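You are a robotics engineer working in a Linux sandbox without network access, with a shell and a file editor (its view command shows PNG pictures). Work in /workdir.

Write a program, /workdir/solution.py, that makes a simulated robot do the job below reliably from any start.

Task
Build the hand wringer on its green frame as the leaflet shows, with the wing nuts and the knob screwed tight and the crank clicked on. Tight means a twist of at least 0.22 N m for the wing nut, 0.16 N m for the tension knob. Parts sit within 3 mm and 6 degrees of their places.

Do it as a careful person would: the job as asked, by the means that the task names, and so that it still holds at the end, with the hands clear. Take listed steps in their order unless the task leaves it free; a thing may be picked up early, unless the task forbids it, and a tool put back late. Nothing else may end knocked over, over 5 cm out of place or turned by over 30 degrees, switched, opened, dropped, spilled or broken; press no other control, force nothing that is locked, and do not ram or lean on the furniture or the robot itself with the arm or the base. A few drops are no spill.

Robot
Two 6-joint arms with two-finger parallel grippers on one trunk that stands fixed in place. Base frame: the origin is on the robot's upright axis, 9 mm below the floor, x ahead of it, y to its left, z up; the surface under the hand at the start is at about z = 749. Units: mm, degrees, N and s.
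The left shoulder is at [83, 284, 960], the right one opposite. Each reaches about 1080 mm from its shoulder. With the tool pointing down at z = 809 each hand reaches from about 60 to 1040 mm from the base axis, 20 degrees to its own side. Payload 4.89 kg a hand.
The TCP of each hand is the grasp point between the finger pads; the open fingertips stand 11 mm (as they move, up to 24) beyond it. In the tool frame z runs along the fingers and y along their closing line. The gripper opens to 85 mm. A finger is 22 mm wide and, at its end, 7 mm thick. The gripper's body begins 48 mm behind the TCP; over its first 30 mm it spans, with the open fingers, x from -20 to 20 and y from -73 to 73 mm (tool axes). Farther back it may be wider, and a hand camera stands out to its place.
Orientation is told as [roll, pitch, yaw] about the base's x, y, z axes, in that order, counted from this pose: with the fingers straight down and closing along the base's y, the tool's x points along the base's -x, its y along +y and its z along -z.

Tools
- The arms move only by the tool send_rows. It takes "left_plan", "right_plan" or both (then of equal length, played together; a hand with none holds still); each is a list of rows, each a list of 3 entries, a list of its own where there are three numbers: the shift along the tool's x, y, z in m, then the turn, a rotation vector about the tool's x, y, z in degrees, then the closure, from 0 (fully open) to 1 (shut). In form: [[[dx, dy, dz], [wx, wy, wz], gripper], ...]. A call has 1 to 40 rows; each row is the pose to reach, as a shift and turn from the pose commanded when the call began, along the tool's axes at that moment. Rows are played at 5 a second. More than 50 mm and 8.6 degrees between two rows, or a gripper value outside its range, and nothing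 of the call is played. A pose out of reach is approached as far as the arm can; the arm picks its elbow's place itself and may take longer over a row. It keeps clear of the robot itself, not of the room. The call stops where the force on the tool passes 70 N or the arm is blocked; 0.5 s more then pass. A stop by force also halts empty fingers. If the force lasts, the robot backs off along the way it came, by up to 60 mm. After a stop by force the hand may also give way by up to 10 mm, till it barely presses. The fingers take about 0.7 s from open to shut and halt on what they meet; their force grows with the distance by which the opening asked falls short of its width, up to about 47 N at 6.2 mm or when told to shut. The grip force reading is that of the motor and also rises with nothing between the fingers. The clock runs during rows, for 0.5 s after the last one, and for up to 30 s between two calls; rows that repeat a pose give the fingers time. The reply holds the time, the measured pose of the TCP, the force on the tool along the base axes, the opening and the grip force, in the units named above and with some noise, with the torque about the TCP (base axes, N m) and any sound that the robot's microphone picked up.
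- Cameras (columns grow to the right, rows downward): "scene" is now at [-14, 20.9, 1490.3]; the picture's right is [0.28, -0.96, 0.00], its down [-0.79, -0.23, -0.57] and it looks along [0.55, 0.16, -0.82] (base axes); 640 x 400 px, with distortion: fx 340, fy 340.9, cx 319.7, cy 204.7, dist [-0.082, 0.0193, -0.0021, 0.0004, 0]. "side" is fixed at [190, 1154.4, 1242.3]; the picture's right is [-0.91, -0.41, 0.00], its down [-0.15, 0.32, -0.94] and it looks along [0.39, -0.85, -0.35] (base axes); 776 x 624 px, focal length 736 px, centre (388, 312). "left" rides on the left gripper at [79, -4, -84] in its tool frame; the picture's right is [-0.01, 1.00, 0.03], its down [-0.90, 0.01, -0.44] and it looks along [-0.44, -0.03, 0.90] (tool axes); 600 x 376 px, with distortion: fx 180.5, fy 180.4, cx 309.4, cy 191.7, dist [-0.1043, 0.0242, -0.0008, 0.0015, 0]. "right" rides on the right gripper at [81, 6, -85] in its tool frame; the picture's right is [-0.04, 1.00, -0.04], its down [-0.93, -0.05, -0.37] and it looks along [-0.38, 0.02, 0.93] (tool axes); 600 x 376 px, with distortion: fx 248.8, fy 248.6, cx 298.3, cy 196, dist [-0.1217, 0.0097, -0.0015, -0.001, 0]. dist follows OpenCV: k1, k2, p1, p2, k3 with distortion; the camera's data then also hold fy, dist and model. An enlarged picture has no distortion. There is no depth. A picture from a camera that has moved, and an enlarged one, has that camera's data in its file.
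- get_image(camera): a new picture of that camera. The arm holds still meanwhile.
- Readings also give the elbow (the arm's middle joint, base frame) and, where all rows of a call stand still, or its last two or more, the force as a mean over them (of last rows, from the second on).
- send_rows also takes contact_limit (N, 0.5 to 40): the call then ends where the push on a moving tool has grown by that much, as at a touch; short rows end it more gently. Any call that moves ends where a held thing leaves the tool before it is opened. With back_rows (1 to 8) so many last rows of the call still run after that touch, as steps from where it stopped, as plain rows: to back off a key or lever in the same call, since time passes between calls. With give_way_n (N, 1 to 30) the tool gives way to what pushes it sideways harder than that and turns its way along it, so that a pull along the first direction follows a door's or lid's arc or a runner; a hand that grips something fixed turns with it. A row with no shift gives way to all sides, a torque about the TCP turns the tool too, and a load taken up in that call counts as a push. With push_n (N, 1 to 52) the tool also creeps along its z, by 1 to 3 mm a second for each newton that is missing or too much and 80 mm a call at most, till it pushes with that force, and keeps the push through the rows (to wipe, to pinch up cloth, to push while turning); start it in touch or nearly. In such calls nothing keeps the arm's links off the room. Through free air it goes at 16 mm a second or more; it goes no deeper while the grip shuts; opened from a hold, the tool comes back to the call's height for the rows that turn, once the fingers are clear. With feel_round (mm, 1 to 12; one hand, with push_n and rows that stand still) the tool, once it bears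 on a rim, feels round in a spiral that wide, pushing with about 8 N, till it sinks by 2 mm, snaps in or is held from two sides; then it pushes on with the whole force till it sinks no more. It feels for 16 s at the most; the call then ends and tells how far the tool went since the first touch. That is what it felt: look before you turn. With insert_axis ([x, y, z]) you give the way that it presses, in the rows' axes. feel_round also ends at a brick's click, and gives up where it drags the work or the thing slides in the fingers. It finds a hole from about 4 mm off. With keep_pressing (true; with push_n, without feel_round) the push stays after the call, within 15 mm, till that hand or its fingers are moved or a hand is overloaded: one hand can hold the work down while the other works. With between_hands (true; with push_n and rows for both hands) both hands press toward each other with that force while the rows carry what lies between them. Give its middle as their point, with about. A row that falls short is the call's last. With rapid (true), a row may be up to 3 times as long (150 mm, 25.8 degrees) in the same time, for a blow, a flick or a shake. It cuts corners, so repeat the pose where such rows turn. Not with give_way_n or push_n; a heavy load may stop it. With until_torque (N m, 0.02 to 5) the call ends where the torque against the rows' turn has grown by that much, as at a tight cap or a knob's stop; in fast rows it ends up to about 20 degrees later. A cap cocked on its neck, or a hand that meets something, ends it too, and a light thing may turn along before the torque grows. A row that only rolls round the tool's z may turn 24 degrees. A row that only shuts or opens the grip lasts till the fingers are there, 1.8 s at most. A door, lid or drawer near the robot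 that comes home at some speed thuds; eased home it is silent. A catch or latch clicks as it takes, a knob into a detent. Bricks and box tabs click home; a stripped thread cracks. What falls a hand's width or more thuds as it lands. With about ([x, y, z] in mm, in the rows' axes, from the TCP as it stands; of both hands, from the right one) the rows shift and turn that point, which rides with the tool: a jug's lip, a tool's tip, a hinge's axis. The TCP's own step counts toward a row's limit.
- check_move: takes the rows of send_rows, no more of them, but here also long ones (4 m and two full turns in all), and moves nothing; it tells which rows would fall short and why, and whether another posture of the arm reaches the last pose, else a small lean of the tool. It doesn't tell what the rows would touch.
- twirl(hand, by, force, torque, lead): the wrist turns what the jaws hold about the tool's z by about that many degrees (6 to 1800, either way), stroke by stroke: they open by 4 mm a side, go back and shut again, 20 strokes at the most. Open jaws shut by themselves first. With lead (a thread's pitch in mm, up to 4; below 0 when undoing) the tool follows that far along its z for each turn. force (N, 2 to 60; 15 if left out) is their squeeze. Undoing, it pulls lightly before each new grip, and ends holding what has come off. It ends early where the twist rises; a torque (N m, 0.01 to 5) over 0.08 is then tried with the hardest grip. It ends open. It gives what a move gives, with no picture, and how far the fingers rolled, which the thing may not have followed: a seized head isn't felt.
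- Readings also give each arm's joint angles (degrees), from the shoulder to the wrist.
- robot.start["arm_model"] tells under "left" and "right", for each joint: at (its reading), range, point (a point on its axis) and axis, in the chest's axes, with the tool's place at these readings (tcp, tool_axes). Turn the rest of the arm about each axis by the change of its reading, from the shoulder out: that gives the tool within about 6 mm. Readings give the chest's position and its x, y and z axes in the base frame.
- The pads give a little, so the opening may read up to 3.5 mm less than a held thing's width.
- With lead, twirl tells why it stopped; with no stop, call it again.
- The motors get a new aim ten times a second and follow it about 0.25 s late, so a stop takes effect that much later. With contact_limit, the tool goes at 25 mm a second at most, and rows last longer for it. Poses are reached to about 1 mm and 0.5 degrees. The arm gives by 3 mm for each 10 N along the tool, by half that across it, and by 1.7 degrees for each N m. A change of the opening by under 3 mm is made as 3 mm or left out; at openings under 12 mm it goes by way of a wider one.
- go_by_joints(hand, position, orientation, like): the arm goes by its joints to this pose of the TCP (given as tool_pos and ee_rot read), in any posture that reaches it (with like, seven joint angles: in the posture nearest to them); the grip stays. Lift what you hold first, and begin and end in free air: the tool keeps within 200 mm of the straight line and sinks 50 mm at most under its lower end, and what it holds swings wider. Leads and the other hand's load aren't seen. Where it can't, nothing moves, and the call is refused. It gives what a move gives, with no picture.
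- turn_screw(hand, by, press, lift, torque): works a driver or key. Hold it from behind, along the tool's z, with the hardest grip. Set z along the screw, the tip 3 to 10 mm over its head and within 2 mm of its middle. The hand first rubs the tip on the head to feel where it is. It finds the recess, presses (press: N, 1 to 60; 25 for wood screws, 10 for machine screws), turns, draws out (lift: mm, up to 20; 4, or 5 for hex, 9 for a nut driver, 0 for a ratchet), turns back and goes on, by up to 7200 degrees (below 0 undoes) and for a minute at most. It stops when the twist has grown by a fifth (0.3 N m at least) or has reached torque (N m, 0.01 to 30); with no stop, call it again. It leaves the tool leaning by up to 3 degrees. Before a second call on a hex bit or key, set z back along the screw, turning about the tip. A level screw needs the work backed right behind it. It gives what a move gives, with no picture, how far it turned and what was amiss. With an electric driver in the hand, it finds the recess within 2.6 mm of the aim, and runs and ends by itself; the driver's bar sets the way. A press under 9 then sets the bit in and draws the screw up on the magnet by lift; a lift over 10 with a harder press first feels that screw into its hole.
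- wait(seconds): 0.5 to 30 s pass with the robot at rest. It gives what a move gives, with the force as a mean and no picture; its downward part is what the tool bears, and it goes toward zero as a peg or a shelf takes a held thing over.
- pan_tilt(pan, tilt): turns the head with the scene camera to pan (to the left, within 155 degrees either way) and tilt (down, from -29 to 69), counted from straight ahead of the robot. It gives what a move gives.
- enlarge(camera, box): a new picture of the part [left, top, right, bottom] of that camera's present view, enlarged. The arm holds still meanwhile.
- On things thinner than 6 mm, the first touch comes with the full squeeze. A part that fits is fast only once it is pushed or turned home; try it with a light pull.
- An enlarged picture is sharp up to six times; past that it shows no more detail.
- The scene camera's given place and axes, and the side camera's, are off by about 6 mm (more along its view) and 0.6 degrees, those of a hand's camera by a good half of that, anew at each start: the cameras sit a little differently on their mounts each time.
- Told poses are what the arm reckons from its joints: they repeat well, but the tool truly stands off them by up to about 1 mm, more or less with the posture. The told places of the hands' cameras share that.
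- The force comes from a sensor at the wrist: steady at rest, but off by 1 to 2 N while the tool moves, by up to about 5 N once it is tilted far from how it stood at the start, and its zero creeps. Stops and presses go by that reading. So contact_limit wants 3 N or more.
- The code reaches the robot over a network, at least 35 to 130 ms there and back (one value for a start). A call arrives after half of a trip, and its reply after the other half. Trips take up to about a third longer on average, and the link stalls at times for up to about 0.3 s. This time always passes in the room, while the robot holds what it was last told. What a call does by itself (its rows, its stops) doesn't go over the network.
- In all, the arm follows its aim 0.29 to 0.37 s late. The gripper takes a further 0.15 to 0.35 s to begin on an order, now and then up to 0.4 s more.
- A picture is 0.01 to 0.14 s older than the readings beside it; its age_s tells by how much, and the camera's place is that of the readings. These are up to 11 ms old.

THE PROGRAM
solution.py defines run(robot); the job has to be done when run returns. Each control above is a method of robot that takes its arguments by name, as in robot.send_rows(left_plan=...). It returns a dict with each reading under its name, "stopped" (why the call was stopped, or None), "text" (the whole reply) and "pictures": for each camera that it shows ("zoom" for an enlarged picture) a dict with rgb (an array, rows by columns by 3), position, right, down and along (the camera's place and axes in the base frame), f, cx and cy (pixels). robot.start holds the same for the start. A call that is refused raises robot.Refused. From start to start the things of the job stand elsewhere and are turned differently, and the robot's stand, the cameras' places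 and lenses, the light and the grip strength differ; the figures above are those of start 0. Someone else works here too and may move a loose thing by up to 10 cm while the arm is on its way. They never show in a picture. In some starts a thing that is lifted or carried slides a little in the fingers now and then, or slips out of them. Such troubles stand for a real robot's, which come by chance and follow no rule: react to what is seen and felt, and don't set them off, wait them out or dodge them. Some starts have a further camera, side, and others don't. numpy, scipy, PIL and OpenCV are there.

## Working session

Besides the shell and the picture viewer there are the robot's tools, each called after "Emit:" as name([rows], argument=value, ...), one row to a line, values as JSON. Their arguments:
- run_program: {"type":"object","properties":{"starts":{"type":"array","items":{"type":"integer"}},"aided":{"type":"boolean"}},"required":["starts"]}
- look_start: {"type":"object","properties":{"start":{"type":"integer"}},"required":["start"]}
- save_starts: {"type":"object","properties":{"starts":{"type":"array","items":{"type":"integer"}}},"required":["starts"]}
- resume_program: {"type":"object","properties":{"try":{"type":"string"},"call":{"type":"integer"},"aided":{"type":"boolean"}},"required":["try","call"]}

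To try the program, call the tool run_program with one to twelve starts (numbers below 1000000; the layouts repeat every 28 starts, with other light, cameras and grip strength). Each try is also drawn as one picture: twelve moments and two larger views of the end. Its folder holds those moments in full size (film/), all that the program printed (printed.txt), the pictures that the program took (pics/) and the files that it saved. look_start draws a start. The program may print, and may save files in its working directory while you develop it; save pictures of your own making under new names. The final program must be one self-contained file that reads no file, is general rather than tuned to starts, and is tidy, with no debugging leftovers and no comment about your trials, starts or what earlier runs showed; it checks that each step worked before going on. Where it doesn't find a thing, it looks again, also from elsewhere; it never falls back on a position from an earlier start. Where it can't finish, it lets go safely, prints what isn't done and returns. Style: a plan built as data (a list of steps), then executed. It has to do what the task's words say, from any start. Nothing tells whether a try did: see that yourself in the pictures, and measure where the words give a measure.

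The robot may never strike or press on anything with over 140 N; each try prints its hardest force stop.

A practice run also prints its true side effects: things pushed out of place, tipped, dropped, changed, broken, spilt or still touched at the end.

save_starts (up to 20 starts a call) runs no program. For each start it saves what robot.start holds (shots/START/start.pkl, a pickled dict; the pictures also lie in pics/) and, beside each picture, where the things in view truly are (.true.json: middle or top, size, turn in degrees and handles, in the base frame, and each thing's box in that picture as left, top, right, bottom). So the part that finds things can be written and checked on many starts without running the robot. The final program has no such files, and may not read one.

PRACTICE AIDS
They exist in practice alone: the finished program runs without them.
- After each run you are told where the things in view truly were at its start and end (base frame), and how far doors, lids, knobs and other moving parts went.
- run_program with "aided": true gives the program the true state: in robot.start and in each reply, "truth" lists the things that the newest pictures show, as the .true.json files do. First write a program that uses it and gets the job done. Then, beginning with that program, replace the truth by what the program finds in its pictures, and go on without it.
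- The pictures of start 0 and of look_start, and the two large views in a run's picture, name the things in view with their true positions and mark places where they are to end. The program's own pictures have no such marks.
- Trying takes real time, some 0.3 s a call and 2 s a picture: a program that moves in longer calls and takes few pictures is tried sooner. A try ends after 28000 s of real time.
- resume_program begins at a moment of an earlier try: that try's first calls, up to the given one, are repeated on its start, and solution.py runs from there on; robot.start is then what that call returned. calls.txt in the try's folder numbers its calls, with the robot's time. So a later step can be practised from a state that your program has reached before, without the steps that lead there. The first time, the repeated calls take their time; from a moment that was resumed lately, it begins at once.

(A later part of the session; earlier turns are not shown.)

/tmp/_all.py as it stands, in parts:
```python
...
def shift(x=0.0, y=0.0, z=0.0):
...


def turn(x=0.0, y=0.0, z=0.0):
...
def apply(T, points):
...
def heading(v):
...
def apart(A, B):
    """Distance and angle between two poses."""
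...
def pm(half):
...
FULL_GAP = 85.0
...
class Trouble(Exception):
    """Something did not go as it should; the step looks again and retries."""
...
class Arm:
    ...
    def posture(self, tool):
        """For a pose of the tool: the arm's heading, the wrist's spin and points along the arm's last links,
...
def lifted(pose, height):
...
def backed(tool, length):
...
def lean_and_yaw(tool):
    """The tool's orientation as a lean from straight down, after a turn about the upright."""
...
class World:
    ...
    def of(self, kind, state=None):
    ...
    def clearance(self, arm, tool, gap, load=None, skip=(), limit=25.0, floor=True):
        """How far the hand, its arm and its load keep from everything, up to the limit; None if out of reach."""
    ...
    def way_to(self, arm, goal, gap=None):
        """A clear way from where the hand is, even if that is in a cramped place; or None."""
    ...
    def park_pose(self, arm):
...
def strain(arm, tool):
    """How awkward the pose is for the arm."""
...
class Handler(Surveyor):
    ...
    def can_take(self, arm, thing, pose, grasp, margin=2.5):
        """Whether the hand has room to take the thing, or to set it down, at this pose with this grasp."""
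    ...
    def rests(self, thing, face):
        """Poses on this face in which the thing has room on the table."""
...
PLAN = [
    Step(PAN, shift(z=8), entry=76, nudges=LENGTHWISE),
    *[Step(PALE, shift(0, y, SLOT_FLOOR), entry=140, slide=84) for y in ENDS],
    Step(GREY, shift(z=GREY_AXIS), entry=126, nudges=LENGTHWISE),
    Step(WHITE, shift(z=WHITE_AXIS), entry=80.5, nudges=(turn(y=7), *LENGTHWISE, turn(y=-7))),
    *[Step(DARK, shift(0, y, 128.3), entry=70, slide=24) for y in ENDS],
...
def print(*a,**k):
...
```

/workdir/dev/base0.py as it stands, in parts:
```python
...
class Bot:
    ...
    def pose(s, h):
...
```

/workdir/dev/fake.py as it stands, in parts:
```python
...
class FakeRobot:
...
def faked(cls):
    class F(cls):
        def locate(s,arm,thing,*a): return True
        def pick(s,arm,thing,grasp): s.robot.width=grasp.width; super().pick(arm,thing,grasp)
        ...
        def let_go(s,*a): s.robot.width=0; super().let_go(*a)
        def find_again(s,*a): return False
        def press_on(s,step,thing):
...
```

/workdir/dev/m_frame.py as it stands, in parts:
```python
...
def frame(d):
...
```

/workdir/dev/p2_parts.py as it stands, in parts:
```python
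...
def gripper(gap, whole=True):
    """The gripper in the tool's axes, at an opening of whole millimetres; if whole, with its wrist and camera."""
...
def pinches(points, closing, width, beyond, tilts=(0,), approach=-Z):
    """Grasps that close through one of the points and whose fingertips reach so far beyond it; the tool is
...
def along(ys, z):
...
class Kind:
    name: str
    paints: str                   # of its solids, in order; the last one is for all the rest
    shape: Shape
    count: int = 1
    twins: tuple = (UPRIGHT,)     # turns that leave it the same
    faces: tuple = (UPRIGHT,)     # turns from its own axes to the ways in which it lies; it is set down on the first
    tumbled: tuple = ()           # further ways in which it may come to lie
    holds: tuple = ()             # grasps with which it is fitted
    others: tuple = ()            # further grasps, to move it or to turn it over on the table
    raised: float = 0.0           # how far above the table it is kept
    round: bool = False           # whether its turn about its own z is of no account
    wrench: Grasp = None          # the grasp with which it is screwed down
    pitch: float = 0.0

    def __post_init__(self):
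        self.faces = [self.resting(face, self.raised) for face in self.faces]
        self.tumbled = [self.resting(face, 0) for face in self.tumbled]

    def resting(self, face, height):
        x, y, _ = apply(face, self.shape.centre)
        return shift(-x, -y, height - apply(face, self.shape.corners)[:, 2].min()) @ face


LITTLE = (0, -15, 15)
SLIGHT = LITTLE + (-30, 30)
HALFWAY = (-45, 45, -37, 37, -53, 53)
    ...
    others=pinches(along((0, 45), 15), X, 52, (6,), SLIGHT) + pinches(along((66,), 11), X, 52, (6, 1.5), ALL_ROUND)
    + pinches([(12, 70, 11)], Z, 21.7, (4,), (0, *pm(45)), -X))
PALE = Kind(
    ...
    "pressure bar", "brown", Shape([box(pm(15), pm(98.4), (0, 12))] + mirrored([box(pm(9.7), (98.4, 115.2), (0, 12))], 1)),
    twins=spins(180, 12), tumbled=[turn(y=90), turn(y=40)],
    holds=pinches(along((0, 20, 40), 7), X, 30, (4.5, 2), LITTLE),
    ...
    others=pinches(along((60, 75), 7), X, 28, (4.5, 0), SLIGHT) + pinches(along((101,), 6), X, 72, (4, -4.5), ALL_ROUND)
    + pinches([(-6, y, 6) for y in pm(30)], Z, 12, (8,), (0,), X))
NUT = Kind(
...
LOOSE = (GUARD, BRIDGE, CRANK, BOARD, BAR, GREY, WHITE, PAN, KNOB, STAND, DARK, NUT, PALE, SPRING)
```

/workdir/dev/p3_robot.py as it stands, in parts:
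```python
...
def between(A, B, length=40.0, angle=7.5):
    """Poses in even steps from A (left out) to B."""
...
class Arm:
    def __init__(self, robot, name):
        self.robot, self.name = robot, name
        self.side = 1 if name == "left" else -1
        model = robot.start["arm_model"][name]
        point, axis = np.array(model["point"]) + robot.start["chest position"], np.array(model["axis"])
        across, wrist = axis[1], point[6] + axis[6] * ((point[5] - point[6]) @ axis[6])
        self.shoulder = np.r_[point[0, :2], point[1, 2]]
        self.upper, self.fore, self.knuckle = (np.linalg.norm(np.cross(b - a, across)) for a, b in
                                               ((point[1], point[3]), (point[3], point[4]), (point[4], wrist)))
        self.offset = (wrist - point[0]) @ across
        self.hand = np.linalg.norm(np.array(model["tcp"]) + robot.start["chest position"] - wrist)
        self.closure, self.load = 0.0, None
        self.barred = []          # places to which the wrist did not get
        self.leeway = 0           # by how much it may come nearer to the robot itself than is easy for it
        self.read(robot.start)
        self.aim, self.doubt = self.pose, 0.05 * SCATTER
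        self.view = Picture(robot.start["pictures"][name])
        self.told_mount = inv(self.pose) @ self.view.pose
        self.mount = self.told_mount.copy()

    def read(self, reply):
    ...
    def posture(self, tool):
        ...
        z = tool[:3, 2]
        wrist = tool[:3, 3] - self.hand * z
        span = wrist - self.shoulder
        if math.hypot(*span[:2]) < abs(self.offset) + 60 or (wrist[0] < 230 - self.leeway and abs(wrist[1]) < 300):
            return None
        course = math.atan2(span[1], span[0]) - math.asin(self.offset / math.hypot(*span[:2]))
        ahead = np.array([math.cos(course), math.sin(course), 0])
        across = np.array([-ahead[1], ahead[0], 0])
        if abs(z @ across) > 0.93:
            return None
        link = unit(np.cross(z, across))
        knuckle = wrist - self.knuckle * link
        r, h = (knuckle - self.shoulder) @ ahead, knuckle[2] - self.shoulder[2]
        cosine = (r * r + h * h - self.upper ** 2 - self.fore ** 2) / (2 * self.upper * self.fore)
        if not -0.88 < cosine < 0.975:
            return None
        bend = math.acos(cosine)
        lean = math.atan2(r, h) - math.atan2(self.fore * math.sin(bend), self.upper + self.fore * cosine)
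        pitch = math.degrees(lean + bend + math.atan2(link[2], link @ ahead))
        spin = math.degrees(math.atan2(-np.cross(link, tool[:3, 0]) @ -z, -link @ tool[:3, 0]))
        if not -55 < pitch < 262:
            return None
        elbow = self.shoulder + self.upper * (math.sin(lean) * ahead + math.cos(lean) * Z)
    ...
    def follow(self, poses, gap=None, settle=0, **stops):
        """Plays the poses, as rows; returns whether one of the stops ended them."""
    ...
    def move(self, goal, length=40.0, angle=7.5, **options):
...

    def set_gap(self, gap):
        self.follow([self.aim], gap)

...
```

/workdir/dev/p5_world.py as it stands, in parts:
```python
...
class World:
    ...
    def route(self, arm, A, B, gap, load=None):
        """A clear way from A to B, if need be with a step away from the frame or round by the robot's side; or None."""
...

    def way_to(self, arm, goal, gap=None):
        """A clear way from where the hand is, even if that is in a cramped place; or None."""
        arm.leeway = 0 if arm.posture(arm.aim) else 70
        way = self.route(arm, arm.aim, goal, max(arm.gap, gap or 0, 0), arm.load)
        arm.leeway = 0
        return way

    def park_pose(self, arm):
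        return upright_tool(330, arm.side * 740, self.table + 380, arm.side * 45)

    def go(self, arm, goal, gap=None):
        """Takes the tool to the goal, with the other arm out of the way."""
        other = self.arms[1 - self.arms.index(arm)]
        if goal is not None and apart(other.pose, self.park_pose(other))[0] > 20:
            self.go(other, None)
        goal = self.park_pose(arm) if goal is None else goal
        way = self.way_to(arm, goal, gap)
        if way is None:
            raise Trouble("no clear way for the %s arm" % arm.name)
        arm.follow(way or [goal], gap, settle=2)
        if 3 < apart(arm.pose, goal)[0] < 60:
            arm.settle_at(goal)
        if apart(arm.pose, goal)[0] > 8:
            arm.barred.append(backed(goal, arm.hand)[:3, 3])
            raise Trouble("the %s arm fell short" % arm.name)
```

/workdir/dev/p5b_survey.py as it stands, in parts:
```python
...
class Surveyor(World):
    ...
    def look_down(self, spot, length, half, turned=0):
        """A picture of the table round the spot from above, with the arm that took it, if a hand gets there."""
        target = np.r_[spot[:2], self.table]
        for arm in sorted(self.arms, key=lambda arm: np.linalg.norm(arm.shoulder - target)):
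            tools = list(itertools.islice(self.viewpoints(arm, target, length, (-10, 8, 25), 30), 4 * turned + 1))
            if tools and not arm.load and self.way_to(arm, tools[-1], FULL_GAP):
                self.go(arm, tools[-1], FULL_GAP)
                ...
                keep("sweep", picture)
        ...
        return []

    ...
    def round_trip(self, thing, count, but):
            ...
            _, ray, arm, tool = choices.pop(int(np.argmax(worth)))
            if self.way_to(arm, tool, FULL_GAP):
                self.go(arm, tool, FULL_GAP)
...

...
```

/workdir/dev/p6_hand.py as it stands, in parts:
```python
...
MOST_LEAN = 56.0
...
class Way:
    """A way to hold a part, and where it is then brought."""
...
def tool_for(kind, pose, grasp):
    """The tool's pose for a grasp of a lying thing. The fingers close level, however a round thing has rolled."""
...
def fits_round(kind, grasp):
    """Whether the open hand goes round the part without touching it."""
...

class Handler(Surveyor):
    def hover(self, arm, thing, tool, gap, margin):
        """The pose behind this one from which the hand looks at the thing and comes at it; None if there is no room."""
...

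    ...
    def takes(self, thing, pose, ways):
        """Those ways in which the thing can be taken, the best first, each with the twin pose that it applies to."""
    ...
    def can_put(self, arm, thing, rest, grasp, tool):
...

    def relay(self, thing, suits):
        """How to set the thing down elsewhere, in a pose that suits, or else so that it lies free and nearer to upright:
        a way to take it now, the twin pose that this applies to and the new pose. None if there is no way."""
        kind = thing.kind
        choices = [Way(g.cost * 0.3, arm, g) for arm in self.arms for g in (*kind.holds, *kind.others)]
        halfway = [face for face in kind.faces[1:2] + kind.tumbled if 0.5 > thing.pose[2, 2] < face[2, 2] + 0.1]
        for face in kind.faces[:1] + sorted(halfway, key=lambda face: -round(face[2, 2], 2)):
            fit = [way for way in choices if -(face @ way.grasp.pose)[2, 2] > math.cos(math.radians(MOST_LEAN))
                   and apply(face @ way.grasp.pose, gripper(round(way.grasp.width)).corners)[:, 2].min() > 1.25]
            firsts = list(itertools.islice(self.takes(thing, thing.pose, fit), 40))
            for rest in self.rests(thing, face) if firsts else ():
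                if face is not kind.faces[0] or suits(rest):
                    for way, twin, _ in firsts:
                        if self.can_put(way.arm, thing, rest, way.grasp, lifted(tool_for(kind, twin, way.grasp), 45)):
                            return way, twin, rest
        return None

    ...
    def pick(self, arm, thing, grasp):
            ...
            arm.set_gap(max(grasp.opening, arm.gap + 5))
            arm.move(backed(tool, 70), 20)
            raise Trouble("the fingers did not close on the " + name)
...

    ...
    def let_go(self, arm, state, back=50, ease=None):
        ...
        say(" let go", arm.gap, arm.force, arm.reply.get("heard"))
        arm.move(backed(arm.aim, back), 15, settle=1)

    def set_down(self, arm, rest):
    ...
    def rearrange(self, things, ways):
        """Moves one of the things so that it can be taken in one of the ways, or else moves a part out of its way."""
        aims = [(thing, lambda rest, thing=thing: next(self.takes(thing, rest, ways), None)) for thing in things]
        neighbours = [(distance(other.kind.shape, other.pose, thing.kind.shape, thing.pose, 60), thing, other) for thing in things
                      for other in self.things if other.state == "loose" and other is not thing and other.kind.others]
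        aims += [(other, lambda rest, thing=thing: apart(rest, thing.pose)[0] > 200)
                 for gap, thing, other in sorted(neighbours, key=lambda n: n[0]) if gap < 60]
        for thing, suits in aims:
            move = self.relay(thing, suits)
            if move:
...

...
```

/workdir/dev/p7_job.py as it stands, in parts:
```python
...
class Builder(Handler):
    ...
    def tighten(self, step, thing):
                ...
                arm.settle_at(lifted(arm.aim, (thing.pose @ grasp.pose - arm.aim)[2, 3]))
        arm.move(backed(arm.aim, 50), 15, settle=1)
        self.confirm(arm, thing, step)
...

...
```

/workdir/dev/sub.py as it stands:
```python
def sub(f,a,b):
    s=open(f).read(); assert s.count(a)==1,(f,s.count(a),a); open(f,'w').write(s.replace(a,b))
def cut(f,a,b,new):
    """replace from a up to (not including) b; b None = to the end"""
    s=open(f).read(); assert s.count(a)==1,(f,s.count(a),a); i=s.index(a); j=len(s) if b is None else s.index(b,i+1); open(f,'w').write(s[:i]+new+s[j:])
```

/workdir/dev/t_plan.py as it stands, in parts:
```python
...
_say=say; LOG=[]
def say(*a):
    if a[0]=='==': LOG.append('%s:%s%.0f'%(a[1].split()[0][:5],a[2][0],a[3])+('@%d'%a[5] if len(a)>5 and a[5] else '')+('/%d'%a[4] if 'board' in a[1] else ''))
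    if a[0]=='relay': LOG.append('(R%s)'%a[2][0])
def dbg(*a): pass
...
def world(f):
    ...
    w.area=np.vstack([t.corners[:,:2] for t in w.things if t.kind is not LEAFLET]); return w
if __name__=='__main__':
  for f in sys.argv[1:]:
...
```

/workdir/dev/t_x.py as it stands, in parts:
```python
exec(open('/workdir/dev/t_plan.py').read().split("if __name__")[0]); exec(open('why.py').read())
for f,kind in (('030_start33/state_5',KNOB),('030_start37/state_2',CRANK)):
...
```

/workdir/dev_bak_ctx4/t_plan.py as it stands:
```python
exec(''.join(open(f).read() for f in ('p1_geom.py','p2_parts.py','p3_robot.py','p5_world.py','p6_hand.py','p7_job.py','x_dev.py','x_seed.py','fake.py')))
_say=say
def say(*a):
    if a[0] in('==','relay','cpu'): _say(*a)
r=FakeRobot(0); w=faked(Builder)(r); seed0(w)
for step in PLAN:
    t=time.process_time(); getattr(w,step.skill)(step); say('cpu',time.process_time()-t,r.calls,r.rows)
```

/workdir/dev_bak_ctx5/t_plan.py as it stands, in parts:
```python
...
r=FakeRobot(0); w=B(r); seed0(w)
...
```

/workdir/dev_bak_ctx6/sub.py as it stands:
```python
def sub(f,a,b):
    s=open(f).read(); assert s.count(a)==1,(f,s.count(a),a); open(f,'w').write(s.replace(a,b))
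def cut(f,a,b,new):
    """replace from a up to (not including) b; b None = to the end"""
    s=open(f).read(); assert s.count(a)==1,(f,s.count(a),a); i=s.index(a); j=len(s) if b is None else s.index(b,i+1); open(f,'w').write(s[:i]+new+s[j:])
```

```bash
cd /workdir/dev; cat > /tmp/e1.py <<'EOF'
from sub import *
sub('p3_robot.py','by how much it may come nearer to the robot itself than is easy for it','by how much it may go beyond what is easy for it')
sub('p3_robot.py','if not -0.88 < cosine < 0.975:','if not -0.88 - self.leeway / 3000 < cosine < 0.975 + self.leeway / 3000:')
sub('p3_robot.py','if abs(z @ across) > 0.93:','if abs(z @ across) > 0.93 + self.leeway / 3000:')
sub('p3_robot.py','''    def set_gap(''','''    def retreat(self, length=50):
        """Draws the hand back along its fingers, as far as the arm goes with ease."""
        poses = between(self.aim, self.aim @ shift(z=-length), 15)
        self.follow(poses[:2] + list(itertools.takewhile(self.posture, poses[2:])), settle=1)

    def set_gap(''')
sub('p6_hand.py','arm.move(backed(arm.aim, back), 15, settle=1)','arm.retreat(back)')
sub('p6_hand.py','arm.move(backed(tool, 70), 20)','arm.retreat(70)')
s=open('p7_job.py').read().replace('arm.move(backed(arm.aim, 50), 15, settle=1)','arm.retreat()'); open('p7_job.py','w').write(s)
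EOF
PYTHONPATH=. python3 /tmp/e1.py
(python3 t_plan.py ../runs/029_start30/state_cal.pkl ../runs/019_start11[3-8]/sweep.pkl > /tmp/a.txt 2>&1 &
python3 t_plan.py ../runs/019_start119/sweep.pkl ../runs/019_start12[0134]/sweep.pkl > /tmp/b.txt 2>&1; wait); cat /tmp/a.txt /tmp/b.txt | tail -40 | cut -c1-700
```

```text
029_start30 [] drip:l0 pale:l5@18 pale:l0@74 grey:l0 white:l0 dark:l0@14 (Rr) dark:l0@12 coil:l0 coil:r1 press:l0 gear:l0 top:l0 wing:r4 wing:l5 tensi:l3 feed:r0/22 feed:r1/22 FAIL[crank: no clear way for the right arm] | 34 1892
019_start113 ['gear guard', 'top bridge', 'crank', 'feed board', 'feed board', 'pressure bar', 'grey roller', 'white roller', 'drip pan', 'tension knob', 'wooden stand', 'dark bearing block', 'dark bearing block', 'wing nut', 'wing nut', 'pale bearing block', 'pale bearing block', 'coil spring', 'coil spring'] FAIL[drip pan: no drip pan is in sight] FAIL[pale bearing block: no pale bearing block is in sight] FAIL[pale bearing block: no pale bearing block is in sight] FAIL[grey roller: no grey roller is in sight] FAIL[white roller: no white roller is in sight] FAIL[dark bearing block: no dark bearing block is in sight] FAIL[dark bearing block: no dark bearing block is in sight] FAIL[coil spri
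019_start114 ['gear guard', 'top bridge', 'crank', 'feed board', 'feed board', 'pressure bar', 'grey roller', 'white roller', 'drip pan', 'tension knob', 'wooden stand', 'dark bearing block', 'dark bearing block', 'wing nut', 'wing nut', 'pale bearing block', 'pale bearing block', 'coil spring', 'coil spring'] FAIL[drip pan: no drip pan is in sight] FAIL[pale bearing block: no pale bearing block is in sight] FAIL[pale bearing block: no pale bearing block is in sight] FAIL[grey roller: no grey roller is in sight] FAIL[white roller: no white roller is in sight] FAIL[dark bearing block: no dark bearing block is in sight] FAIL[dark bearing block: no dark bearing block is in sight] FAIL[coil spri
019_start115 ['gear guard', 'top bridge', 'crank', 'feed board', 'feed board', 'pressure bar', 'grey roller', 'white roller', 'drip pan', 'tension knob', 'wooden stand', 'dark bearing block', 'dark bearing block', 'wing nut', 'wing nut', 'pale bearing block', 'pale bearing block', 'coil spring', 'coil spring'] FAIL[drip pan: no drip pan is in sight] FAIL[pale bearing block: no pale bearing block is in sight] FAIL[pale bearing block: no pale bearing block is in sight] FAIL[grey roller: no grey roller is in sight] FAIL[white roller: no white roller is in sight] FAIL[dark bearing block: no dark bearing block is in sight] FAIL[dark bearing block: no dark bearing block is in sight] FAIL[coil spri
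019_start116 ['gear guard', 'top bridge', 'crank', 'feed board', 'feed board', 'pressure bar', 'grey roller', 'white roller', 'drip pan', 'tension knob', 'wooden stand', 'dark bearing block', 'dark bearing block', 'wing nut', 'wing nut', 'pale bearing block', 'pale bearing block', 'coil spring', 'coil spring'] FAIL[drip pan: no drip pan is in sight] FAIL[pale bearing block: no pale bearing block is in sight] FAIL[pale bearing block: no pale bearing block is in sight] FAIL[grey roller: no grey roller is in sight] FAIL[white roller: no white roller is in sight] FAIL[dark bearing block: no dark bearing block is in sight] FAIL[dark bearing block: no dark bearing block is in sight] FAIL[coil spri
019_start117 ['gear guard', 'top bridge', 'crank', 'feed board', 'feed board', 'pressure bar', 'grey roller', 'white roller', 'drip pan', 'tension knob', 'wooden stand', 'dark bearing block', 'dark bearing block', 'wing nut', 'wing nut', 'pale bearing block', 'pale bearing block', 'coil spring', 'coil spring'] FAIL[drip pan: no drip pan is in sight] FAIL[pale bearing block: no pale bearing block is in sight] FAIL[pale bearing block: no pale bearing block is in sight] FAIL[grey roller: no grey roller is in sight] FAIL[white roller: no white roller is in sight] FAIL[dark bearing block: no dark bearing block is in sight] FAIL[dark bearing block: no dark bearing block is in sight] FAIL[coil spri
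019_start118 ['gear guard', 'top bridge', 'crank', 'feed board', 'feed board', 'pressure bar', 'grey roller', 'white roller', 'drip pan', 'tension knob', 'wooden stand', 'dark bearing block', 'dark bearing block', 'wing nut', 'wing nut', 'pale bearing block', 'pale bearing block', 'coil spring', 'coil spring'] FAIL[drip pan: no drip pan is in sight] FAIL[pale bearing block: no pale bearing block is in sight] FAIL[pale bearing block: no pale bearing block is in sight] FAIL[grey roller: no grey roller is in sight] FAIL[white roller: no white roller is in sight] FAIL[dark bearing block: no dark bearing block is in sight] FAIL[dark bearing block: no dark bearing block is in sight] FAIL[coil spri
019_start119 ['gear guard', 'top bridge', 'crank', 'feed board', 'feed board', 'pressure bar', 'grey roller', 'white roller', 'drip pan', 'tension knob', 'wooden stand', 'dark bearing block', 'dark bearing block', 'wing nut', 'wing nut', 'pale bearing block', 'pale bearing block', 'coil spring', 'coil spring'] FAIL[drip pan: no drip pan is in sight] FAIL[pale bearing block: no pale bearing block is in sight] FAIL[pale bearing block: no pale bearing block is in sight] FAIL[grey roller: no grey roller is in sight] FAIL[white roller: no white roller is in sight] FAIL[dark bearing block: no dark bearing block is in sight] FAIL[dark bearing block: no dark bearing block is in sight] FAIL[coil spri
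019_start120 ['gear guard', 'top bridge', 'crank', 'feed board', 'feed board', 'pressure bar', 'grey roller', 'white roller', 'drip pan', 'tension knob', 'wooden stand', 'dark bearing block', 'dark bearing block', 'wing nut', 'wing nut', 'pale bearing block', 'pale bearing block', 'coil spring', 'coil spring'] FAIL[drip pan: no drip pan is in sight] FAIL[pale bearing block: no pale bearing block is in sight] FAIL[pale bearing block: no pale bearing block is in sight] FAIL[grey roller: no grey roller is in sight] FAIL[white roller: no white roller is in sight] FAIL[dark bearing block: no dark bearing block is in sight] FAIL[dark bearing block: no dark bearing block is in sight] FAIL[coil spri
019_start121 ['gear guard', 'top bridge', 'crank', 'feed board', 'feed board', 'pressure bar', 'grey roller', 'white roller', 'drip pan', 'tension knob', 'wooden stand', 'dark bearing block', 'dark bearing block', 'wing nut', 'wing nut', 'pale bearing block', 'pale bearing block', 'coil spring', 'coil spring'] FAIL[drip pan: no drip pan is in sight] FAIL[pale bearing block: no pale bearing block is in sight] FAIL[pale bearing block: no pale bearing block is in sight] FAIL[grey roller: no grey roller is in sight] FAIL[white roller: no white roller is in sight] FAIL[dark bearing block: no dark bearing block is in sight] FAIL[dark bearing block: no dark bearing block is in sight] FAIL[coil spri
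019_start123 ['gear guard', 'top bridge', 'crank', 'feed board', 'feed board', 'pressure bar', 'grey roller', 'white roller', 'drip pan', 'tension knob', 'wooden stand', 'dark bearing block', 'dark bearing block', 'wing nut', 'wing nut', 'pale bearing block', 'pale bearing block', 'coil spring', 'coil spring'] FAIL[drip pan: no drip pan is in sight] FAIL[pale bearing block: no pale bearing block is in sight] FAIL[pale bearing block: no pale bearing block is in sight] FAIL[grey roller: no grey roller is in sight] FAIL[white roller: no white roller is in sight] FAIL[dark bearing block: no dark bearing block is in sight] FAIL[dark bearing block: no dark bearing block is in sight] FAIL[coil spri
019_start124 ['gear guard', 'top bridge', 'crank', 'feed board', 'feed board', 'pressure bar', 'grey roller', 'white roller', 'drip pan', 'tension knob', 'wooden stand', 'dark bearing block', 'dark bearing block', 'wing nut', 'wing nut', 'pale bearing block', 'pale bearing block', 'coil spring', 'coil spring'] FAIL[drip pan: no drip pan is in sight] FAIL[pale bearing block: no pale bearing block is in sight] FAIL[pale bearing block: no pale bearing block is in sight] FAIL[grey roller: no grey roller is in sight] FAIL[white roller: no white roller is in sight] FAIL[dark bearing block: no dark bearing block is in sight] FAIL[dark bearing block: no dark bearing block is in sight] FAIL[coil spri
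```

```bash
cd /workdir/dev; cat > /tmp/d1.py <<'EOF'
import sys,traceback; sys.argv=['x']
exec(open('t_plan.py').read().replace("__name__=='__main__'","False"))
w=world('../runs/029_start30/state_cal.pkl')
for st in PLAN[:-3]:
    t=w.of(st.kind,'loose')[0]; t.pose=w.frame.pose@st.seat; t.state='fitted'
for st in PLAN[-3:-1]: getattr(w,st.put)(st)
a=w.arms[1]
print(a.aim.round(2), lean_and_yaw(a.aim), a.posture(a.aim) and a.posture(a.aim)[:2], w.clearance(a,a.aim,a.gap), w.clearance(a,a.aim,85), w.frame.pose[:3,3])
for h in range(0,200,20):
    T=lifted(a.aim,h); print(h,a.posture(T) and np.round(a.posture(T)[:2]),w.clearance(a,T,a.gap),w.clearance(a,T,85))
print(w.way_to(a,w.park_pose(a)) is None, w.way_to(a,w.park_pose(a),85) is None)
EOF
python3 /tmp/d1.py
```

```text
[[ -0.14  -0.93  -0.35 633.76]
 [ -0.96   0.04   0.27 189.16]
 [ -0.24   0.37  -0.9  913.04]
 [  0.     0.     0.     1.  ]] (array([16.3 , 20.78, -0.  ]), 84.53340389093174) (30.445129825925694, 56.32528206484042) 25.0 21.63514366069011 [540.32 216.15 741.24]
0 [30. 56.] 25.0 21.63514366069011
20 [30. 56.] 25.0 22.285915254238965
40 [30. 56.] 25.0 24.323115625085308
60 [30. 56.] 25.0 20.71802576324584
80 [30. 56.] 25.0 22.762441082910982
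100 [30. 56.] 25.0 25.0
120 [30. 56.] 25.0 25.0
140 None None None
160 None None None
180 None None None
False False
```

```bash
cd /workdir/dev; cat > /tmp/e1.py <<'EOF'
from sub import *
cut('p5_world.py','    def way_to(','    def park_pose(','''    def way_to(self, arm, goal, gap=None):
        """A clear way from where the hand is, if need be one that is less easy for the arm; or None."""
        way = None
        for leeway in (0, 30, 70):
            arm.leeway = leeway
            way = way or self.route(arm, arm.aim, goal, max(arm.gap, gap or 0, 0), arm.load)
        arm.leeway = 0
        return way

''')
EOF
PYTHONPATH=. python3 /tmp/e1.py; python3 t_plan.py ../runs/029_start30/state_cal.pkl | cut -c1-400
cat > t_tumble.py <<'EOF'
# offline: every kind on every tumbled face, at a few random free places
import sys; ARG=sys.argv[1:]; sys.argv=['x']
exec(open('/workdir/dev/t_plan.py').read().replace("__name__=='__main__'","False"))
rng=np.random.default_rng(int(ARG[1]))
for i,st in enumerate(PLAN):
    if i and PLAN[i-1].kind is st.kind or (len(ARG)>2 and not any(a in st.kind.name for a in ARG[2:])): continue
    for j,face in enumerate(st.kind.tumbled):
        w=world(ARG[0]); LOG.clear()
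        for s0 in PLAN[:i]:
            t=w.of(s0.kind,'loose')[0]; t.pose=w.frame.pose@s0.seat; t.state='fitted'
        for t in w.of(st.kind,'loose')[1:]: w.things.remove(t)
        t=w.of(st.kind,'loose')[0]; R=list(itertools.islice(w.rests(t,face),100)); t.pose=R[rng.integers(len(R))]
        t0=time.process_time()
        try: getattr(w,st.put)(st)
        except Trouble as e: LOG.append('FAIL %s'%e)
        _say(st.kind.name,j,face[2,:3].round(1),' '.join(LOG),round(time.process_time()-t0))
EOF
(python3 t_tumble.py ../runs/030_start31/state_cal.pkl 1 pan block spring roller bar > /tmp/a.txt 2>&1 &
python3 t_tumble.py ../runs/030_start31/state_cal.pkl 1 guard bridge nut knob board crank > /tmp/b.txt 2>&1; wait); cat /tmp/a.txt /tmp/b.txt | cut -c1-200
```

```text
029_start30 [] drip:l0 pale:l5@18 pale:l0@74 grey:l0 white:l0 dark:l0@14 (Rr) dark:l0@12 coil:l0 coil:r1 press:l0 gear:l0 top:l0 wing:r4 wing:l5 tensi:l3 feed:r0/22 feed:r1/22 FAIL[crank: no clear way for the right arm] | 29 1892
drip pan 0 [ 0.  0. -1.] (Rl) (Rl) (Rl) (Rl) (Rl) FAIL the drip pan does not come to lie as it should 19
drip pan 1 [0. 1. 0.] (Rr) (Rr) drip:l0 6
drip pan 2 [-1.  0.  0.] (Rl) (Rl) (Rl) FAIL there is no room to take the drip pan 7
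pale bearing block 0 [0. 1. 0.] (Rr) pale:l1@68 10
pale bearing block 1 [-1.  0.  0.] pale:l4@10 6
pale bearing block 2 [ 0.  0. -1.] (Rl) (Rl) pale:l6@8 9
grey roller 0 [0. 0. 1.] grey:l0 1
white roller 0 [0. 0. 1.] white:l0 1
dark bearing block 0 [0. 1. 0.] (Rr) (Rr) (Rr) (Rr) (Rr) FAIL the dark bearing block does not come to lie as it should 2
dark bearing block 1 [-1.  0.  0.] (Rr) (Rr) dark:l0@14 1
dark bearing block 2 [ 0.   0.8 -0.6] (Rr) (Rl) dark:l0@14 1
dark bearing block 3 [-0.6  0.  -0.8] (Rr) (Rr) (Rr) (Rr) (Rr) FAIL the dark bearing block does not come to lie as it should 3
coil spring 0 [0. 1. 0.] (Rr) coil:l1 2
pressure bar 0 [-1.  0.  0.] (Rl) FAIL there is no room to take the pressure bar 1
pressure bar 1 [-0.6  0.   0.8] FAIL there is no room to take the pressure bar 0
gear guard 0 [0. 1. 0.] (Rl) (Rl) (Rl) (Rl) (Rl) FAIL the gear guard does not come to lie as it should 4
gear guard 1 [ 0. -1.  0.] (Rl) gear:l0 1
gear guard 2 [-1.  0.  0.] (Rl) gear:l0 1
gear guard 3 [1. 0. 0.] (Rl) (Rl) (Rl) (Rl) (Rl) FAIL the gear guard does not come to lie as it should 3
gear guard 4 [ 0.  0. -1.] (Rl) (Rl) (Rl) (Rl) (Rl) FAIL the gear guard does not come to lie as it should 3
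top bridge 0 [ 0.   0.1 -1. ] (Rr) FAIL there is no room to take the top bridge 6
top bridge 1 [0. 1. 0.] (Rl) top:l0 1
top bridge 2 [-1.  0.  0.] (Rl) top:l0 1
top bridge 3 [-0.6  0.   0.8] top:l0 1
wing nut 0 [ 0.   0.8 -0.6] (Rl) wing:l4 2
tension knob 0 [0.  1.  0.3] tensi:l3 1
tension knob 1 [ 0.  0. -1.] (Rl) tensi:l2 2
feed board 0 [-1.  0.  0.] (Rr) FAIL there is no room to take the feed board 2
feed board 1 [-0.6  0.   0.8] (Rr) FAIL there is no room to take the feed board 3
crank 0 [-0.  0. -1.] crank:r0 2
```

```bash
cd /workdir/dev; cat > /tmp/e1.py <<'EOF'
from sub import *
sub('p6_hand.py','''class Handler(Surveyor):
''','''def serves(kind, face, grasp):
    """Whether a part on this face, on a bare table, can be taken or set down with this grasp."""
    tool = tool_for(kind, face, grasp)
    return (-tool[2, 2] > math.cos(math.radians(MOST_LEAN)) and apply(tool, gripper(round(grasp.width)).corners)[:, 2].min() > 1.25
            and apply(tool, gripper(round(grasp.opening)).corners)[:, 2].min() > 1.25 and fits_round(kind, grasp))


@functools.lru_cache(None)
def turnings(kind):
    """The faces by way of which a part can be turned upright, the nearest to upright first. Each comes with the
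    grasps that set it down on that face, and with those that take it on from there."""
    grasps = (*kind.holds, *kind.others)
    found = [(face, [g for g in grasps if serves(kind, face, g)], ()) for face in kind.faces[:1] + kind.toppling]
    left = kind.faces[1:2] + kind.tumbled
    for _ in range(3):
        useful = {g for _, setting, _ in found for g in setting}
        onward = [[g for g in grasps if g in useful and any(serves(kind, face @ twin, g) for twin in kind.twins)] for face in left]
        found += [(face, [g for g in grasps if serves(kind, face, g)], taking) for face, taking in zip(left, onward) if taking]
        left = [face for face, taking in zip(left, onward) if not taking]
    return found


class Handler(Surveyor):
''')
cut('p6_hand.py','    def relay(','    def locate(','''    def relay(self, thing, suits):
        """How to set the thing down elsewhere, in a pose that suits, or else so that it lies free and nearer to upright:
        a way to take it now, the twin pose that this applies to and the new pose. None if there is no way."""
        def ways(grasps):
            return [Way(grasp.cost * 0.3, arm, grasp) for arm in self.arms for grasp in grasps]
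        for face, setting, taking in turnings(thing.kind):
            firsts = list(itertools.islice(self.takes(thing, thing.pose, ways(setting)), 40))
            for rest in self.rests(thing, face) if firsts else ():
                if suits(rest) if face is thing.kind.faces[0] else not taking or next(self.takes(thing, rest, ways(taking)), None):
                    for way, twin, _ in firsts:
                        if self.can_put(way.arm, thing, rest, way.grasp, lifted(tool_for(thing.kind, twin, way.grasp), 45)):
                            return way, twin, rest
        return None

''')
sub('p2_parts.py','''    holds: tuple = () ''','''    toppling: tuple = ()          # leans from which it topples onto the first face
    holds: tuple = () ''')
sub('p2_parts.py','''        self.tumbled = [self.resting(face, 0) for face in self.tumbled]
''','''        self.tumbled = [self.resting(face, 0) for face in self.tumbled]
        self.toppling = [self.resting(face, 0) for face in self.toppling]
''')
s=open('p2_parts.py').read().replace(', turn(y=40)],','], toppling=[turn(y=40)],'); open('p2_parts.py','w').write(s)
sub('fake.py','''        def find_again(''','''        def set_down(s,arm,rest):
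            t=arm.load.thing; super().set_down(arm,rest)
            if any(np.allclose(rest[2,:3],f[2,:3]) for f in t.kind.toppling): t.pose=shift(*rest[:2,3],s.table)@turn(z=heading(rest[:3,1])-90)@t.kind.faces[0]
        def find_again(''')
sub('t_plan.py',"LOG.append('(R%s)'%a[2][0])","LOG.append('(R%s%s)'%(a[2][0],'' if a[7][2]>.99 else a[7].round(1)))")
EOF
PYTHONPATH=. python3 /tmp/e1.py; cat > /tmp/d1.py <<'EOF'
exec(open('lib.py').read())
for k in LOOSE:
    print(k.name,len(k.faces[:2]+k.tumbled+k.toppling),[(f[2,:3].round(1).tolist(),len(s),len(t)) for f,s,t in turnings(k)])
EOF
python3 /tmp/d1.py
cat > /tmp/d1.py <<'EOF'
import sys,traceback; sys.argv=['x']
exec(open('t_plan.py').read().replace("__name__=='__main__'","False"))
w=world('../runs/029_start30/state_cal.pkl')
for st in PLAN[:-1]: getattr(w,st.put)(st)
a=w.arms[1]
print(a.aim.round(2), lean_and_yaw(a.aim), a.posture(a.aim) and a.posture(a.aim)[:2], w.clearance(a,a.aim,a.gap), w.clearance(a,a.aim,85), w.frame.pose[:3,3])
a.leeway=70
for h in range(0,200,20):
    T=lifted(a.aim,h); print(h,a.posture(T) and np.round(a.posture(T)[:2]),w.clearance(a,T,a.gap),w.clearance(a,T,85))
print(w.way_to(a,w.park_pose(a)) is None, w.way_to(a,w.park_pose(a),85) is None)
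EOF
python3 /tmp/d1.py
```

```text
gear guard 6 [([0.0, 0.0, 1.0], 94, 0), ([0.0, 1.0, 0.0], 56, 8), ([0.0, -1.0, 0.0], 56, 8), ([-1.0, 0.0, 0.0], 16, 2), ([1.0, 0.0, 0.0], 16, 2), ([0.0, 0.0, -1.0], 12, 12)]
top bridge 5 [([0.0, 0.0, 1.0], 63, 0), ([-0.6, 0.0, 0.8], 82, 0), ([0.0, 1.0, 0.0], 28, 3), ([-1.0, 0.0, 0.0], 4, 4), ([0.0, 0.1, -1.0], 28, 6)]
crank 2 [([0.0, 0.0, 1.0], 74, 0)]
feed board 3 [([0.0, 0.0, 1.0], 62, 0), ([-0.6, 0.0, 0.8], 6, 0), ([-1.0, 0.0, 0.0], 6, 6)]
pressure bar 3 [([0.0, 0.0, 1.0], 48, 0), ([-0.6, 0.0, 0.8], 4, 0), ([-1.0, 0.0, 0.0], 4, 4)]
grey roller 2 [([0.0, 0.0, 1.0], 18, 0), ([0.0, 0.0, 1.0], 18, 18)]
white roller 2 [([0.0, 0.0, 1.0], 18, 0), ([0.0, 0.0, 1.0], 18, 18)]
drip pan 4 [([0.0, 0.0, 1.0], 57, 0), ([0.0, 1.0, 0.0], 30, 3), ([0.0, 0.0, -1.0], 19, 2), ([-1.0, 0.0, 0.0], 0, 2)]
tension knob 4 [([1.0, 0.0, 0.0], 63, 0), ([0.0, 1.0, 0.0], 65, 63), ([0.0, 1.0, 0.3], 58, 51), ([0.0, 0.0, -1.0], 38, 4)]
wooden stand 2 [([0.0, 0.0, 1.0], 0, 0)]
dark bearing block 5 [([0.0, 0.0, 1.0], 66, 0), ([0.0, 1.0, 0.0], 24, 4), ([-1.0, 0.0, 0.0], 28, 8), ([0.0, 0.8, -0.6], 28, 16), ([-0.6, 0.0, -0.8], 28, 14)]
wing nut 3 [([0.0, 0.0, 1.0], 46, 0), ([0.0, 1.0, 0.0], 22, 22), ([0.0, 0.8, -0.6], 4, 4)]
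pale bearing block 4 [([0.0, 0.0, 1.0], 70, 0), ([0.0, 1.0, 0.0], 24, 4), ([-1.0, 0.0, 0.0], 40, 8), ([0.0, 0.0, -1.0], 56, 6)]
coil spring 2 [([0.0, 0.0, 1.0], 52, 0), ([0.0, 1.0, 0.0], 34, 8)]
[[ -0.04  -0.93  -0.37 623.56]
 [ -1.     0.04   0.02 187.44]
 [  0.     0.37  -0.93 888.01]
 [  0.     0.     0.     1.  ]] (array([ 0.97, 21.98, -0.  ]), 87.46523684594622) (34.01631748473257, 55.496923593116) 17.408610592097833 16.336920746669932 [540.32 216.15 741.24]
0 [34. 55.] 17.408610592097833 16.336920746669932
20 [34. 55.] 23.443554749258805 13.528291314461821
40 [34. 55.] 20.79205768321458 11.321783588020828
60 None None None
80 None None None
100 None None None
120 None None None
140 None None None
160 None None None
180 None None None
False True
```

```bash
cd /workdir/dev; cat > /tmp/e1.py <<'EOF'
from sub import *
sub('p6_hand.py','useful = {g for _, setting, _ in found for g in setting}','useful = set(kind.holds).union(*(setting for _, setting, _ in found))')
sub('p5_world.py','''        way = self.way_to(arm, goal, gap)
        if way is None:
            raise Trouble("no clear way for the %s arm" % arm.name)
        arm.follow(way or [goal], gap, settle=2)
''','''        roomy = self.way_to(arm, goal, gap)
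        way = roomy or self.way_to(arm, goal)
        if way is None:
            raise Trouble("no clear way for the %s arm" % arm.name)
        arm.follow(way, gap if roomy else None, settle=2)
        if not roomy:
            arm.set_gap(gap)
''')
s=open('p5b_survey.py').read().replace('self.way_to(arm, tools[-1], FULL_GAP)','self.way_to(arm, tools[-1])').replace('self.way_to(arm, tool, FULL_GAP)','self.way_to(arm, tool)'); open('p5b_survey.py','w').write(s)
EOF
PYTHONPATH=. python3 /tmp/e1.py; 
(python3 t_tumble.py ../runs/030_start31/state_cal.pkl 1 pan block spring roller bar > /tmp/a.txt 2>&1 &
python3 t_tumble.py ../runs/030_start31/state_cal.pkl 1 guard bridge nut knob board crank > /tmp/b.txt 2>&1;  python3 t_plan.py ../runs/029_start30/state_cal.pkl | cut -c1-400; wait); cat /tmp/a.txt /tmp/b.txt | cut -c1-200
```

```text
029_start30 [] drip:l0 pale:l5@18 pale:l0@74 grey:l0 white:l0 dark:l0@14 (Rr) dark:l0@12 coil:l0 coil:r1 press:l0 gear:l0 top:l0 wing:r4 wing:l5 tensi:l3 feed:r0/22 feed:r1/22 crank:r0 | 35 1993
drip pan 0 [ 0.  0. -1.] (Rl[ 0.  0. -1.]) (Rl[0. 1. 0.]) (Rr) drip:l0 9
drip pan 1 [0. 1. 0.] (Rr[0. 1. 0.]) (Rr) drip:l0 6
drip pan 2 [-1.  0.  0.] (Rl[0. 1. 0.]) (Rl) (Rl) FAIL there is no room to take the drip pan 7
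pale bearing block 0 [0. 1. 0.] (Rr) pale:l1@68 9
pale bearing block 1 [-1.  0.  0.] pale:l4@10 9
pale bearing block 2 [ 0.  0. -1.] (Rl[ 0.  0. -1.]) (Rl[-1.  0.  0.]) pale:l6@8 12
grey roller 0 [0. 0. 1.] grey:l0 2
white roller 0 [0. 0. 1.] white:l0 2
dark bearing block 0 [0. 1. 0.] (Rr[0. 1. 0.]) (Rr) dark:l0@14 1
dark bearing block 1 [-1.  0.  0.] (Rr[-1.  0.  0.]) (Rr) dark:l0@14 1
dark bearing block 2 [ 0.   0.8 -0.6] (Rr[0. 1. 0.]) (Rl) dark:l0@14 1
dark bearing block 3 [-0.6  0.  -0.8] (Rr[-1.  0.  0.]) (Rr) dark:l0@14 2
coil spring 0 [0. 1. 0.] (Rr) coil:l1 2
pressure bar 0 [-1.  0.  0.] (Rl[-0.6  0.   0.8]) press:l0 2
gear guard 0 [0. 1. 0.] (Rl[0. 1. 0.]) (Rl) gear:l0 3
gear guard 1 [ 0. -1.  0.] (Rl) gear:l0 1
gear guard 2 [-1.  0.  0.] (Rl) gear:l0 1
gear guard 3 [1. 0. 0.] (Rl[1. 0. 0.]) (Rl) gear:l0 2
gear guard 4 [ 0.  0. -1.] (Rl[0. 1. 0.]) (Rl) gear:l0 1
top bridge 0 [ 0.   0.1 -1. ] (Rr[0. 1. 0.]) FAIL there is no room to take the top bridge 6
top bridge 1 [0. 1. 0.] (Rl) top:l0 1
top bridge 2 [-1.  0.  0.] (Rl[-0.6  0.   0.8]) top:l0 1
wing nut 0 [ 0.   0.8 -0.6] (Rl[0. 1. 0.]) wing:l4 2
tension knob 0 [0.  1.  0.3] tensi:l4 1
tension knob 1 [ 0.  0. -1.] (Rl[1. 0. 0.]) tensi:l2 1
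feed board 0 [-1.  0.  0.] (Rr[-0.6  0.   0.8]) feed:l0/22 3
crank 0 [-0.  0. -1.] crank:r0 2
```

```bash
cd /workdir/dev; cat > /tmp/d1.py <<'EOF'
import sys,traceback; sys.argv=['x']
exec(open('t_plan.py').read().replace("__name__=='__main__'","False"))
rng=np.random.default_rng(1)
for i,j in ((0,2),(11,0)):
  for rep in range(3):
    st=PLAN[i]; face=st.kind.tumbled[j]
    w=world('../runs/030_start31/state_cal.pkl'); LOG.clear()
    for s0 in PLAN[:i]:
        t=w.of(s0.kind,'loose')[0]; t.pose=w.frame.pose@s0.seat; t.state='fitted'
    t=w.of(st.kind,'loose')[0]; R=list(itertools.islice(w.rests(t,face),100)); t.pose=R[rng.integers(len(R))]
    try: getattr(w,st.put)(st); print('ok',LOG); continue
    except Trouble as e: print(LOG,e)
    t.state='loose'; print(t.pose.round(2))
    for f,setting,taking in turnings(t.kind):
        firsts=list(w.takes(t,t.pose,[Way(0,a,g) for a in w.arms for g in setting])); R=list(w.rests(t,f))
        print(f[2,:3].round(1),len(firsts),len(R))
        for way,tw,_ in firsts[:3]:
            print('  ',way.arm.name,[sum(x) for x in zip(*[(strain(way.arm,r@way.grasp.pose)<math.inf,w.can_take(way.arm,t,r,way.grasp),w.can_put(way.arm,t,r,way.grasp,lifted(tw@way.grasp.pose,45))) for r in R])])
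EOF
python3 /tmp/d1.py
```

```text
['(Rl)', '(Rl)', '(Rl)', '(Rl)', '(Rl)'] the drip pan does not come to lie as it should
[[ -0.     0.5   -0.87 474.68]
 [ -0.    -0.87  -0.5  312.94]
 [ -1.     0.     0.   763.05]
 [  0.     0.     0.     1.  ]]
[0. 0. 1.] 0 30
[0. 1. 0.] 0 96
[ 0.  0. -1.] 0 30
[-1.  0.  0.] 0 34
['(Rl)'] there is no room to take the drip pan
[[  0.    -0.5    0.87 715.89]
 [  0.     0.87   0.5  342.09]
 [ -1.     0.     0.   763.05]
 [  0.     0.     0.     1.  ]]
[0. 0. 1.] 0 8
[0. 1. 0.] 0 84
[ 0.  0. -1.] 0 8
[-1.  0.  0.] 0 16
['(Rl[0. 1. 0.])', '(Rl)', '(Rl)'] there is no room to take the drip pan
[[  0.    -0.5    0.87 535.89]
 [  0.     0.87   0.5  422.09]
 [ -1.     0.     0.   763.05]
 [  0.     0.     0.     1.  ]]
[0. 0. 1.] 0 34
[0. 1. 0.] 0 96
[ 0.  0. -1.] 0 34
[-1.  0.  0.] 0 42
ok ['(Rl[0. 1. 0.])', '(Rr)', 'top:l0']
['(Rr[0. 1. 0.])', '(Rl)'] there is no room to take the top bridge
[[  0.87   0.5    0.04 424.9 ]
 [  0.5   -0.86  -0.07 168.18]
 [  0.     0.08  -1.   758.09]
 [  0.     0.     0.     1.  ]]
[0. 0. 1.] 0 37
[-0.6  0.   0.8] 0 62
[0. 1. 0.] 0 168
[-1.  0.  0.] 0 67
[ 0.   0.1 -1. ] 0 41
['(Rr[0. 1. 0.])'] there is no room to take the top bridge
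[[  0.     1.     0.08 404.51]
 [  1.    -0.    -0.   107.52]
 [  0.     0.08  -1.   758.09]
 [  0.     0.     0.     1.  ]]
[0. 0. 1.] 0 42
[-0.6  0.   0.8] 0 60
[0. 1. 0.] 0 168
[-1.  0.  0.] 0 64
[ 0.   0.1 -1. ] 0 46
```

```bash
cd /workdir/dev; cat > /tmp/e1.py <<'EOF'
from sub import *
sub('p2_parts.py','''    + pinches([(12, 70, 11)], Z, 21.7, (4,), (0, *pm(45)), -X))''','''    + pinches(along((0, 35), 7), X, 52, (6,), SLIGHT, Z)
    + pinches([(-14, y, 11) for y in (0, 70)], Z, 21.7, (6,), (0,) + HALFWAY, X))''')
sub('p2_parts.py','''    + pinches([(-6, y, 6) for y in pm(30)], Z, 12, (8,), (0,), X))''','''    + pinches(along((25, 60), 5), X, 28, (4.5,), LITTLE, Z) + pinches([(-6, y, 6) for y in pm(30)], Z, 12, (8,), (0,), X))''')
sub('p6_hand.py','''    def relay(self, thing, suits):
        """How to set the thing down elsewhere, in a pose that suits, or else so that it lies free and nearer to upright:
        a way to take it now, the twin pose that this applies to and the new pose. None if there is no way."""''','''    def relay(self, thing, suits, faces):
        """How to set the thing down elsewhere, upright in a pose that suits, or else on another of these faces, nearer to
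        upright: a way to take it now, the twin pose that this applies to and the new pose. None if there is no way."""''')
sub('p6_hand.py','for face, setting, taking in turnings(thing.kind):','for face, setting, taking in faces:')
sub('p6_hand.py','''next(self.takes(thing, rest, ways), None)) for thing in things]''','''next(self.takes(thing, rest, ways), None), turnings(thing.kind)) for thing in things]''')
sub('p6_hand.py','''apart(rest, thing.pose)[0] > 200)''','''apart(rest, thing.pose)[0] > 200, turnings(other.kind)[:1])''')
sub('p6_hand.py','''        for thing, suits in aims:
            move = self.relay(thing, suits)''','''        for thing, suits, faces in aims:
            move = self.relay(thing, suits, faces)''')
EOF
PYTHONPATH=. python3 /tmp/e1.py; python3 /tmp/d1.py
```

```text
['(Rl)', '(Rl)', '(Rl)', '(Rl)', '(Rl)'] the drip pan does not come to lie as it should
[[ -0.     0.5   -0.87 474.68]
 [ -0.    -0.87  -0.5  312.94]
 [ -1.     0.     0.   763.05]
 [  0.     0.     0.     1.  ]]
[0. 0. 1.] 0 30
[0. 1. 0.] 0 96
[ 0.  0. -1.] 0 30
[-1.  0.  0.] 0 34
ok ['(Rl[0. 1. 0.])', '(Rl)', 'drip:l0']
ok ['(Rl[0. 1. 0.])', '(Rr)', 'drip:l0']
ok ['(Rl[0. 1. 0.])', '(Rr)', 'top:l0']
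['(Rl)'] there is no room to take the top bridge
[[  0.87   0.5    0.04 424.9 ]
 [  0.5   -0.86  -0.07 168.18]
 [  0.     0.08  -1.   758.09]
 [  0.     0.     0.     1.  ]]
[0. 0. 1.] 0 42
[-0.6  0.   0.8] 0 62
[0. 1. 0.] 0 168
[-1.  0.  0.] 0 62
[ 0.   0.1 -1. ] 0 46
[] there is no room to take the top bridge
[[  0.     1.     0.08 404.51]
 [  1.    -0.    -0.   107.52]
 [  0.     0.08  -1.   758.09]
 [  0.     0.     0.     1.  ]]
[0. 0. 1.] 0 40
[-0.6  0.   0.8] 0 58
[0. 1. 0.] 0 168
[-1.  0.  0.] 0 61
[ 0.   0.1 -1. ] 0 44
```

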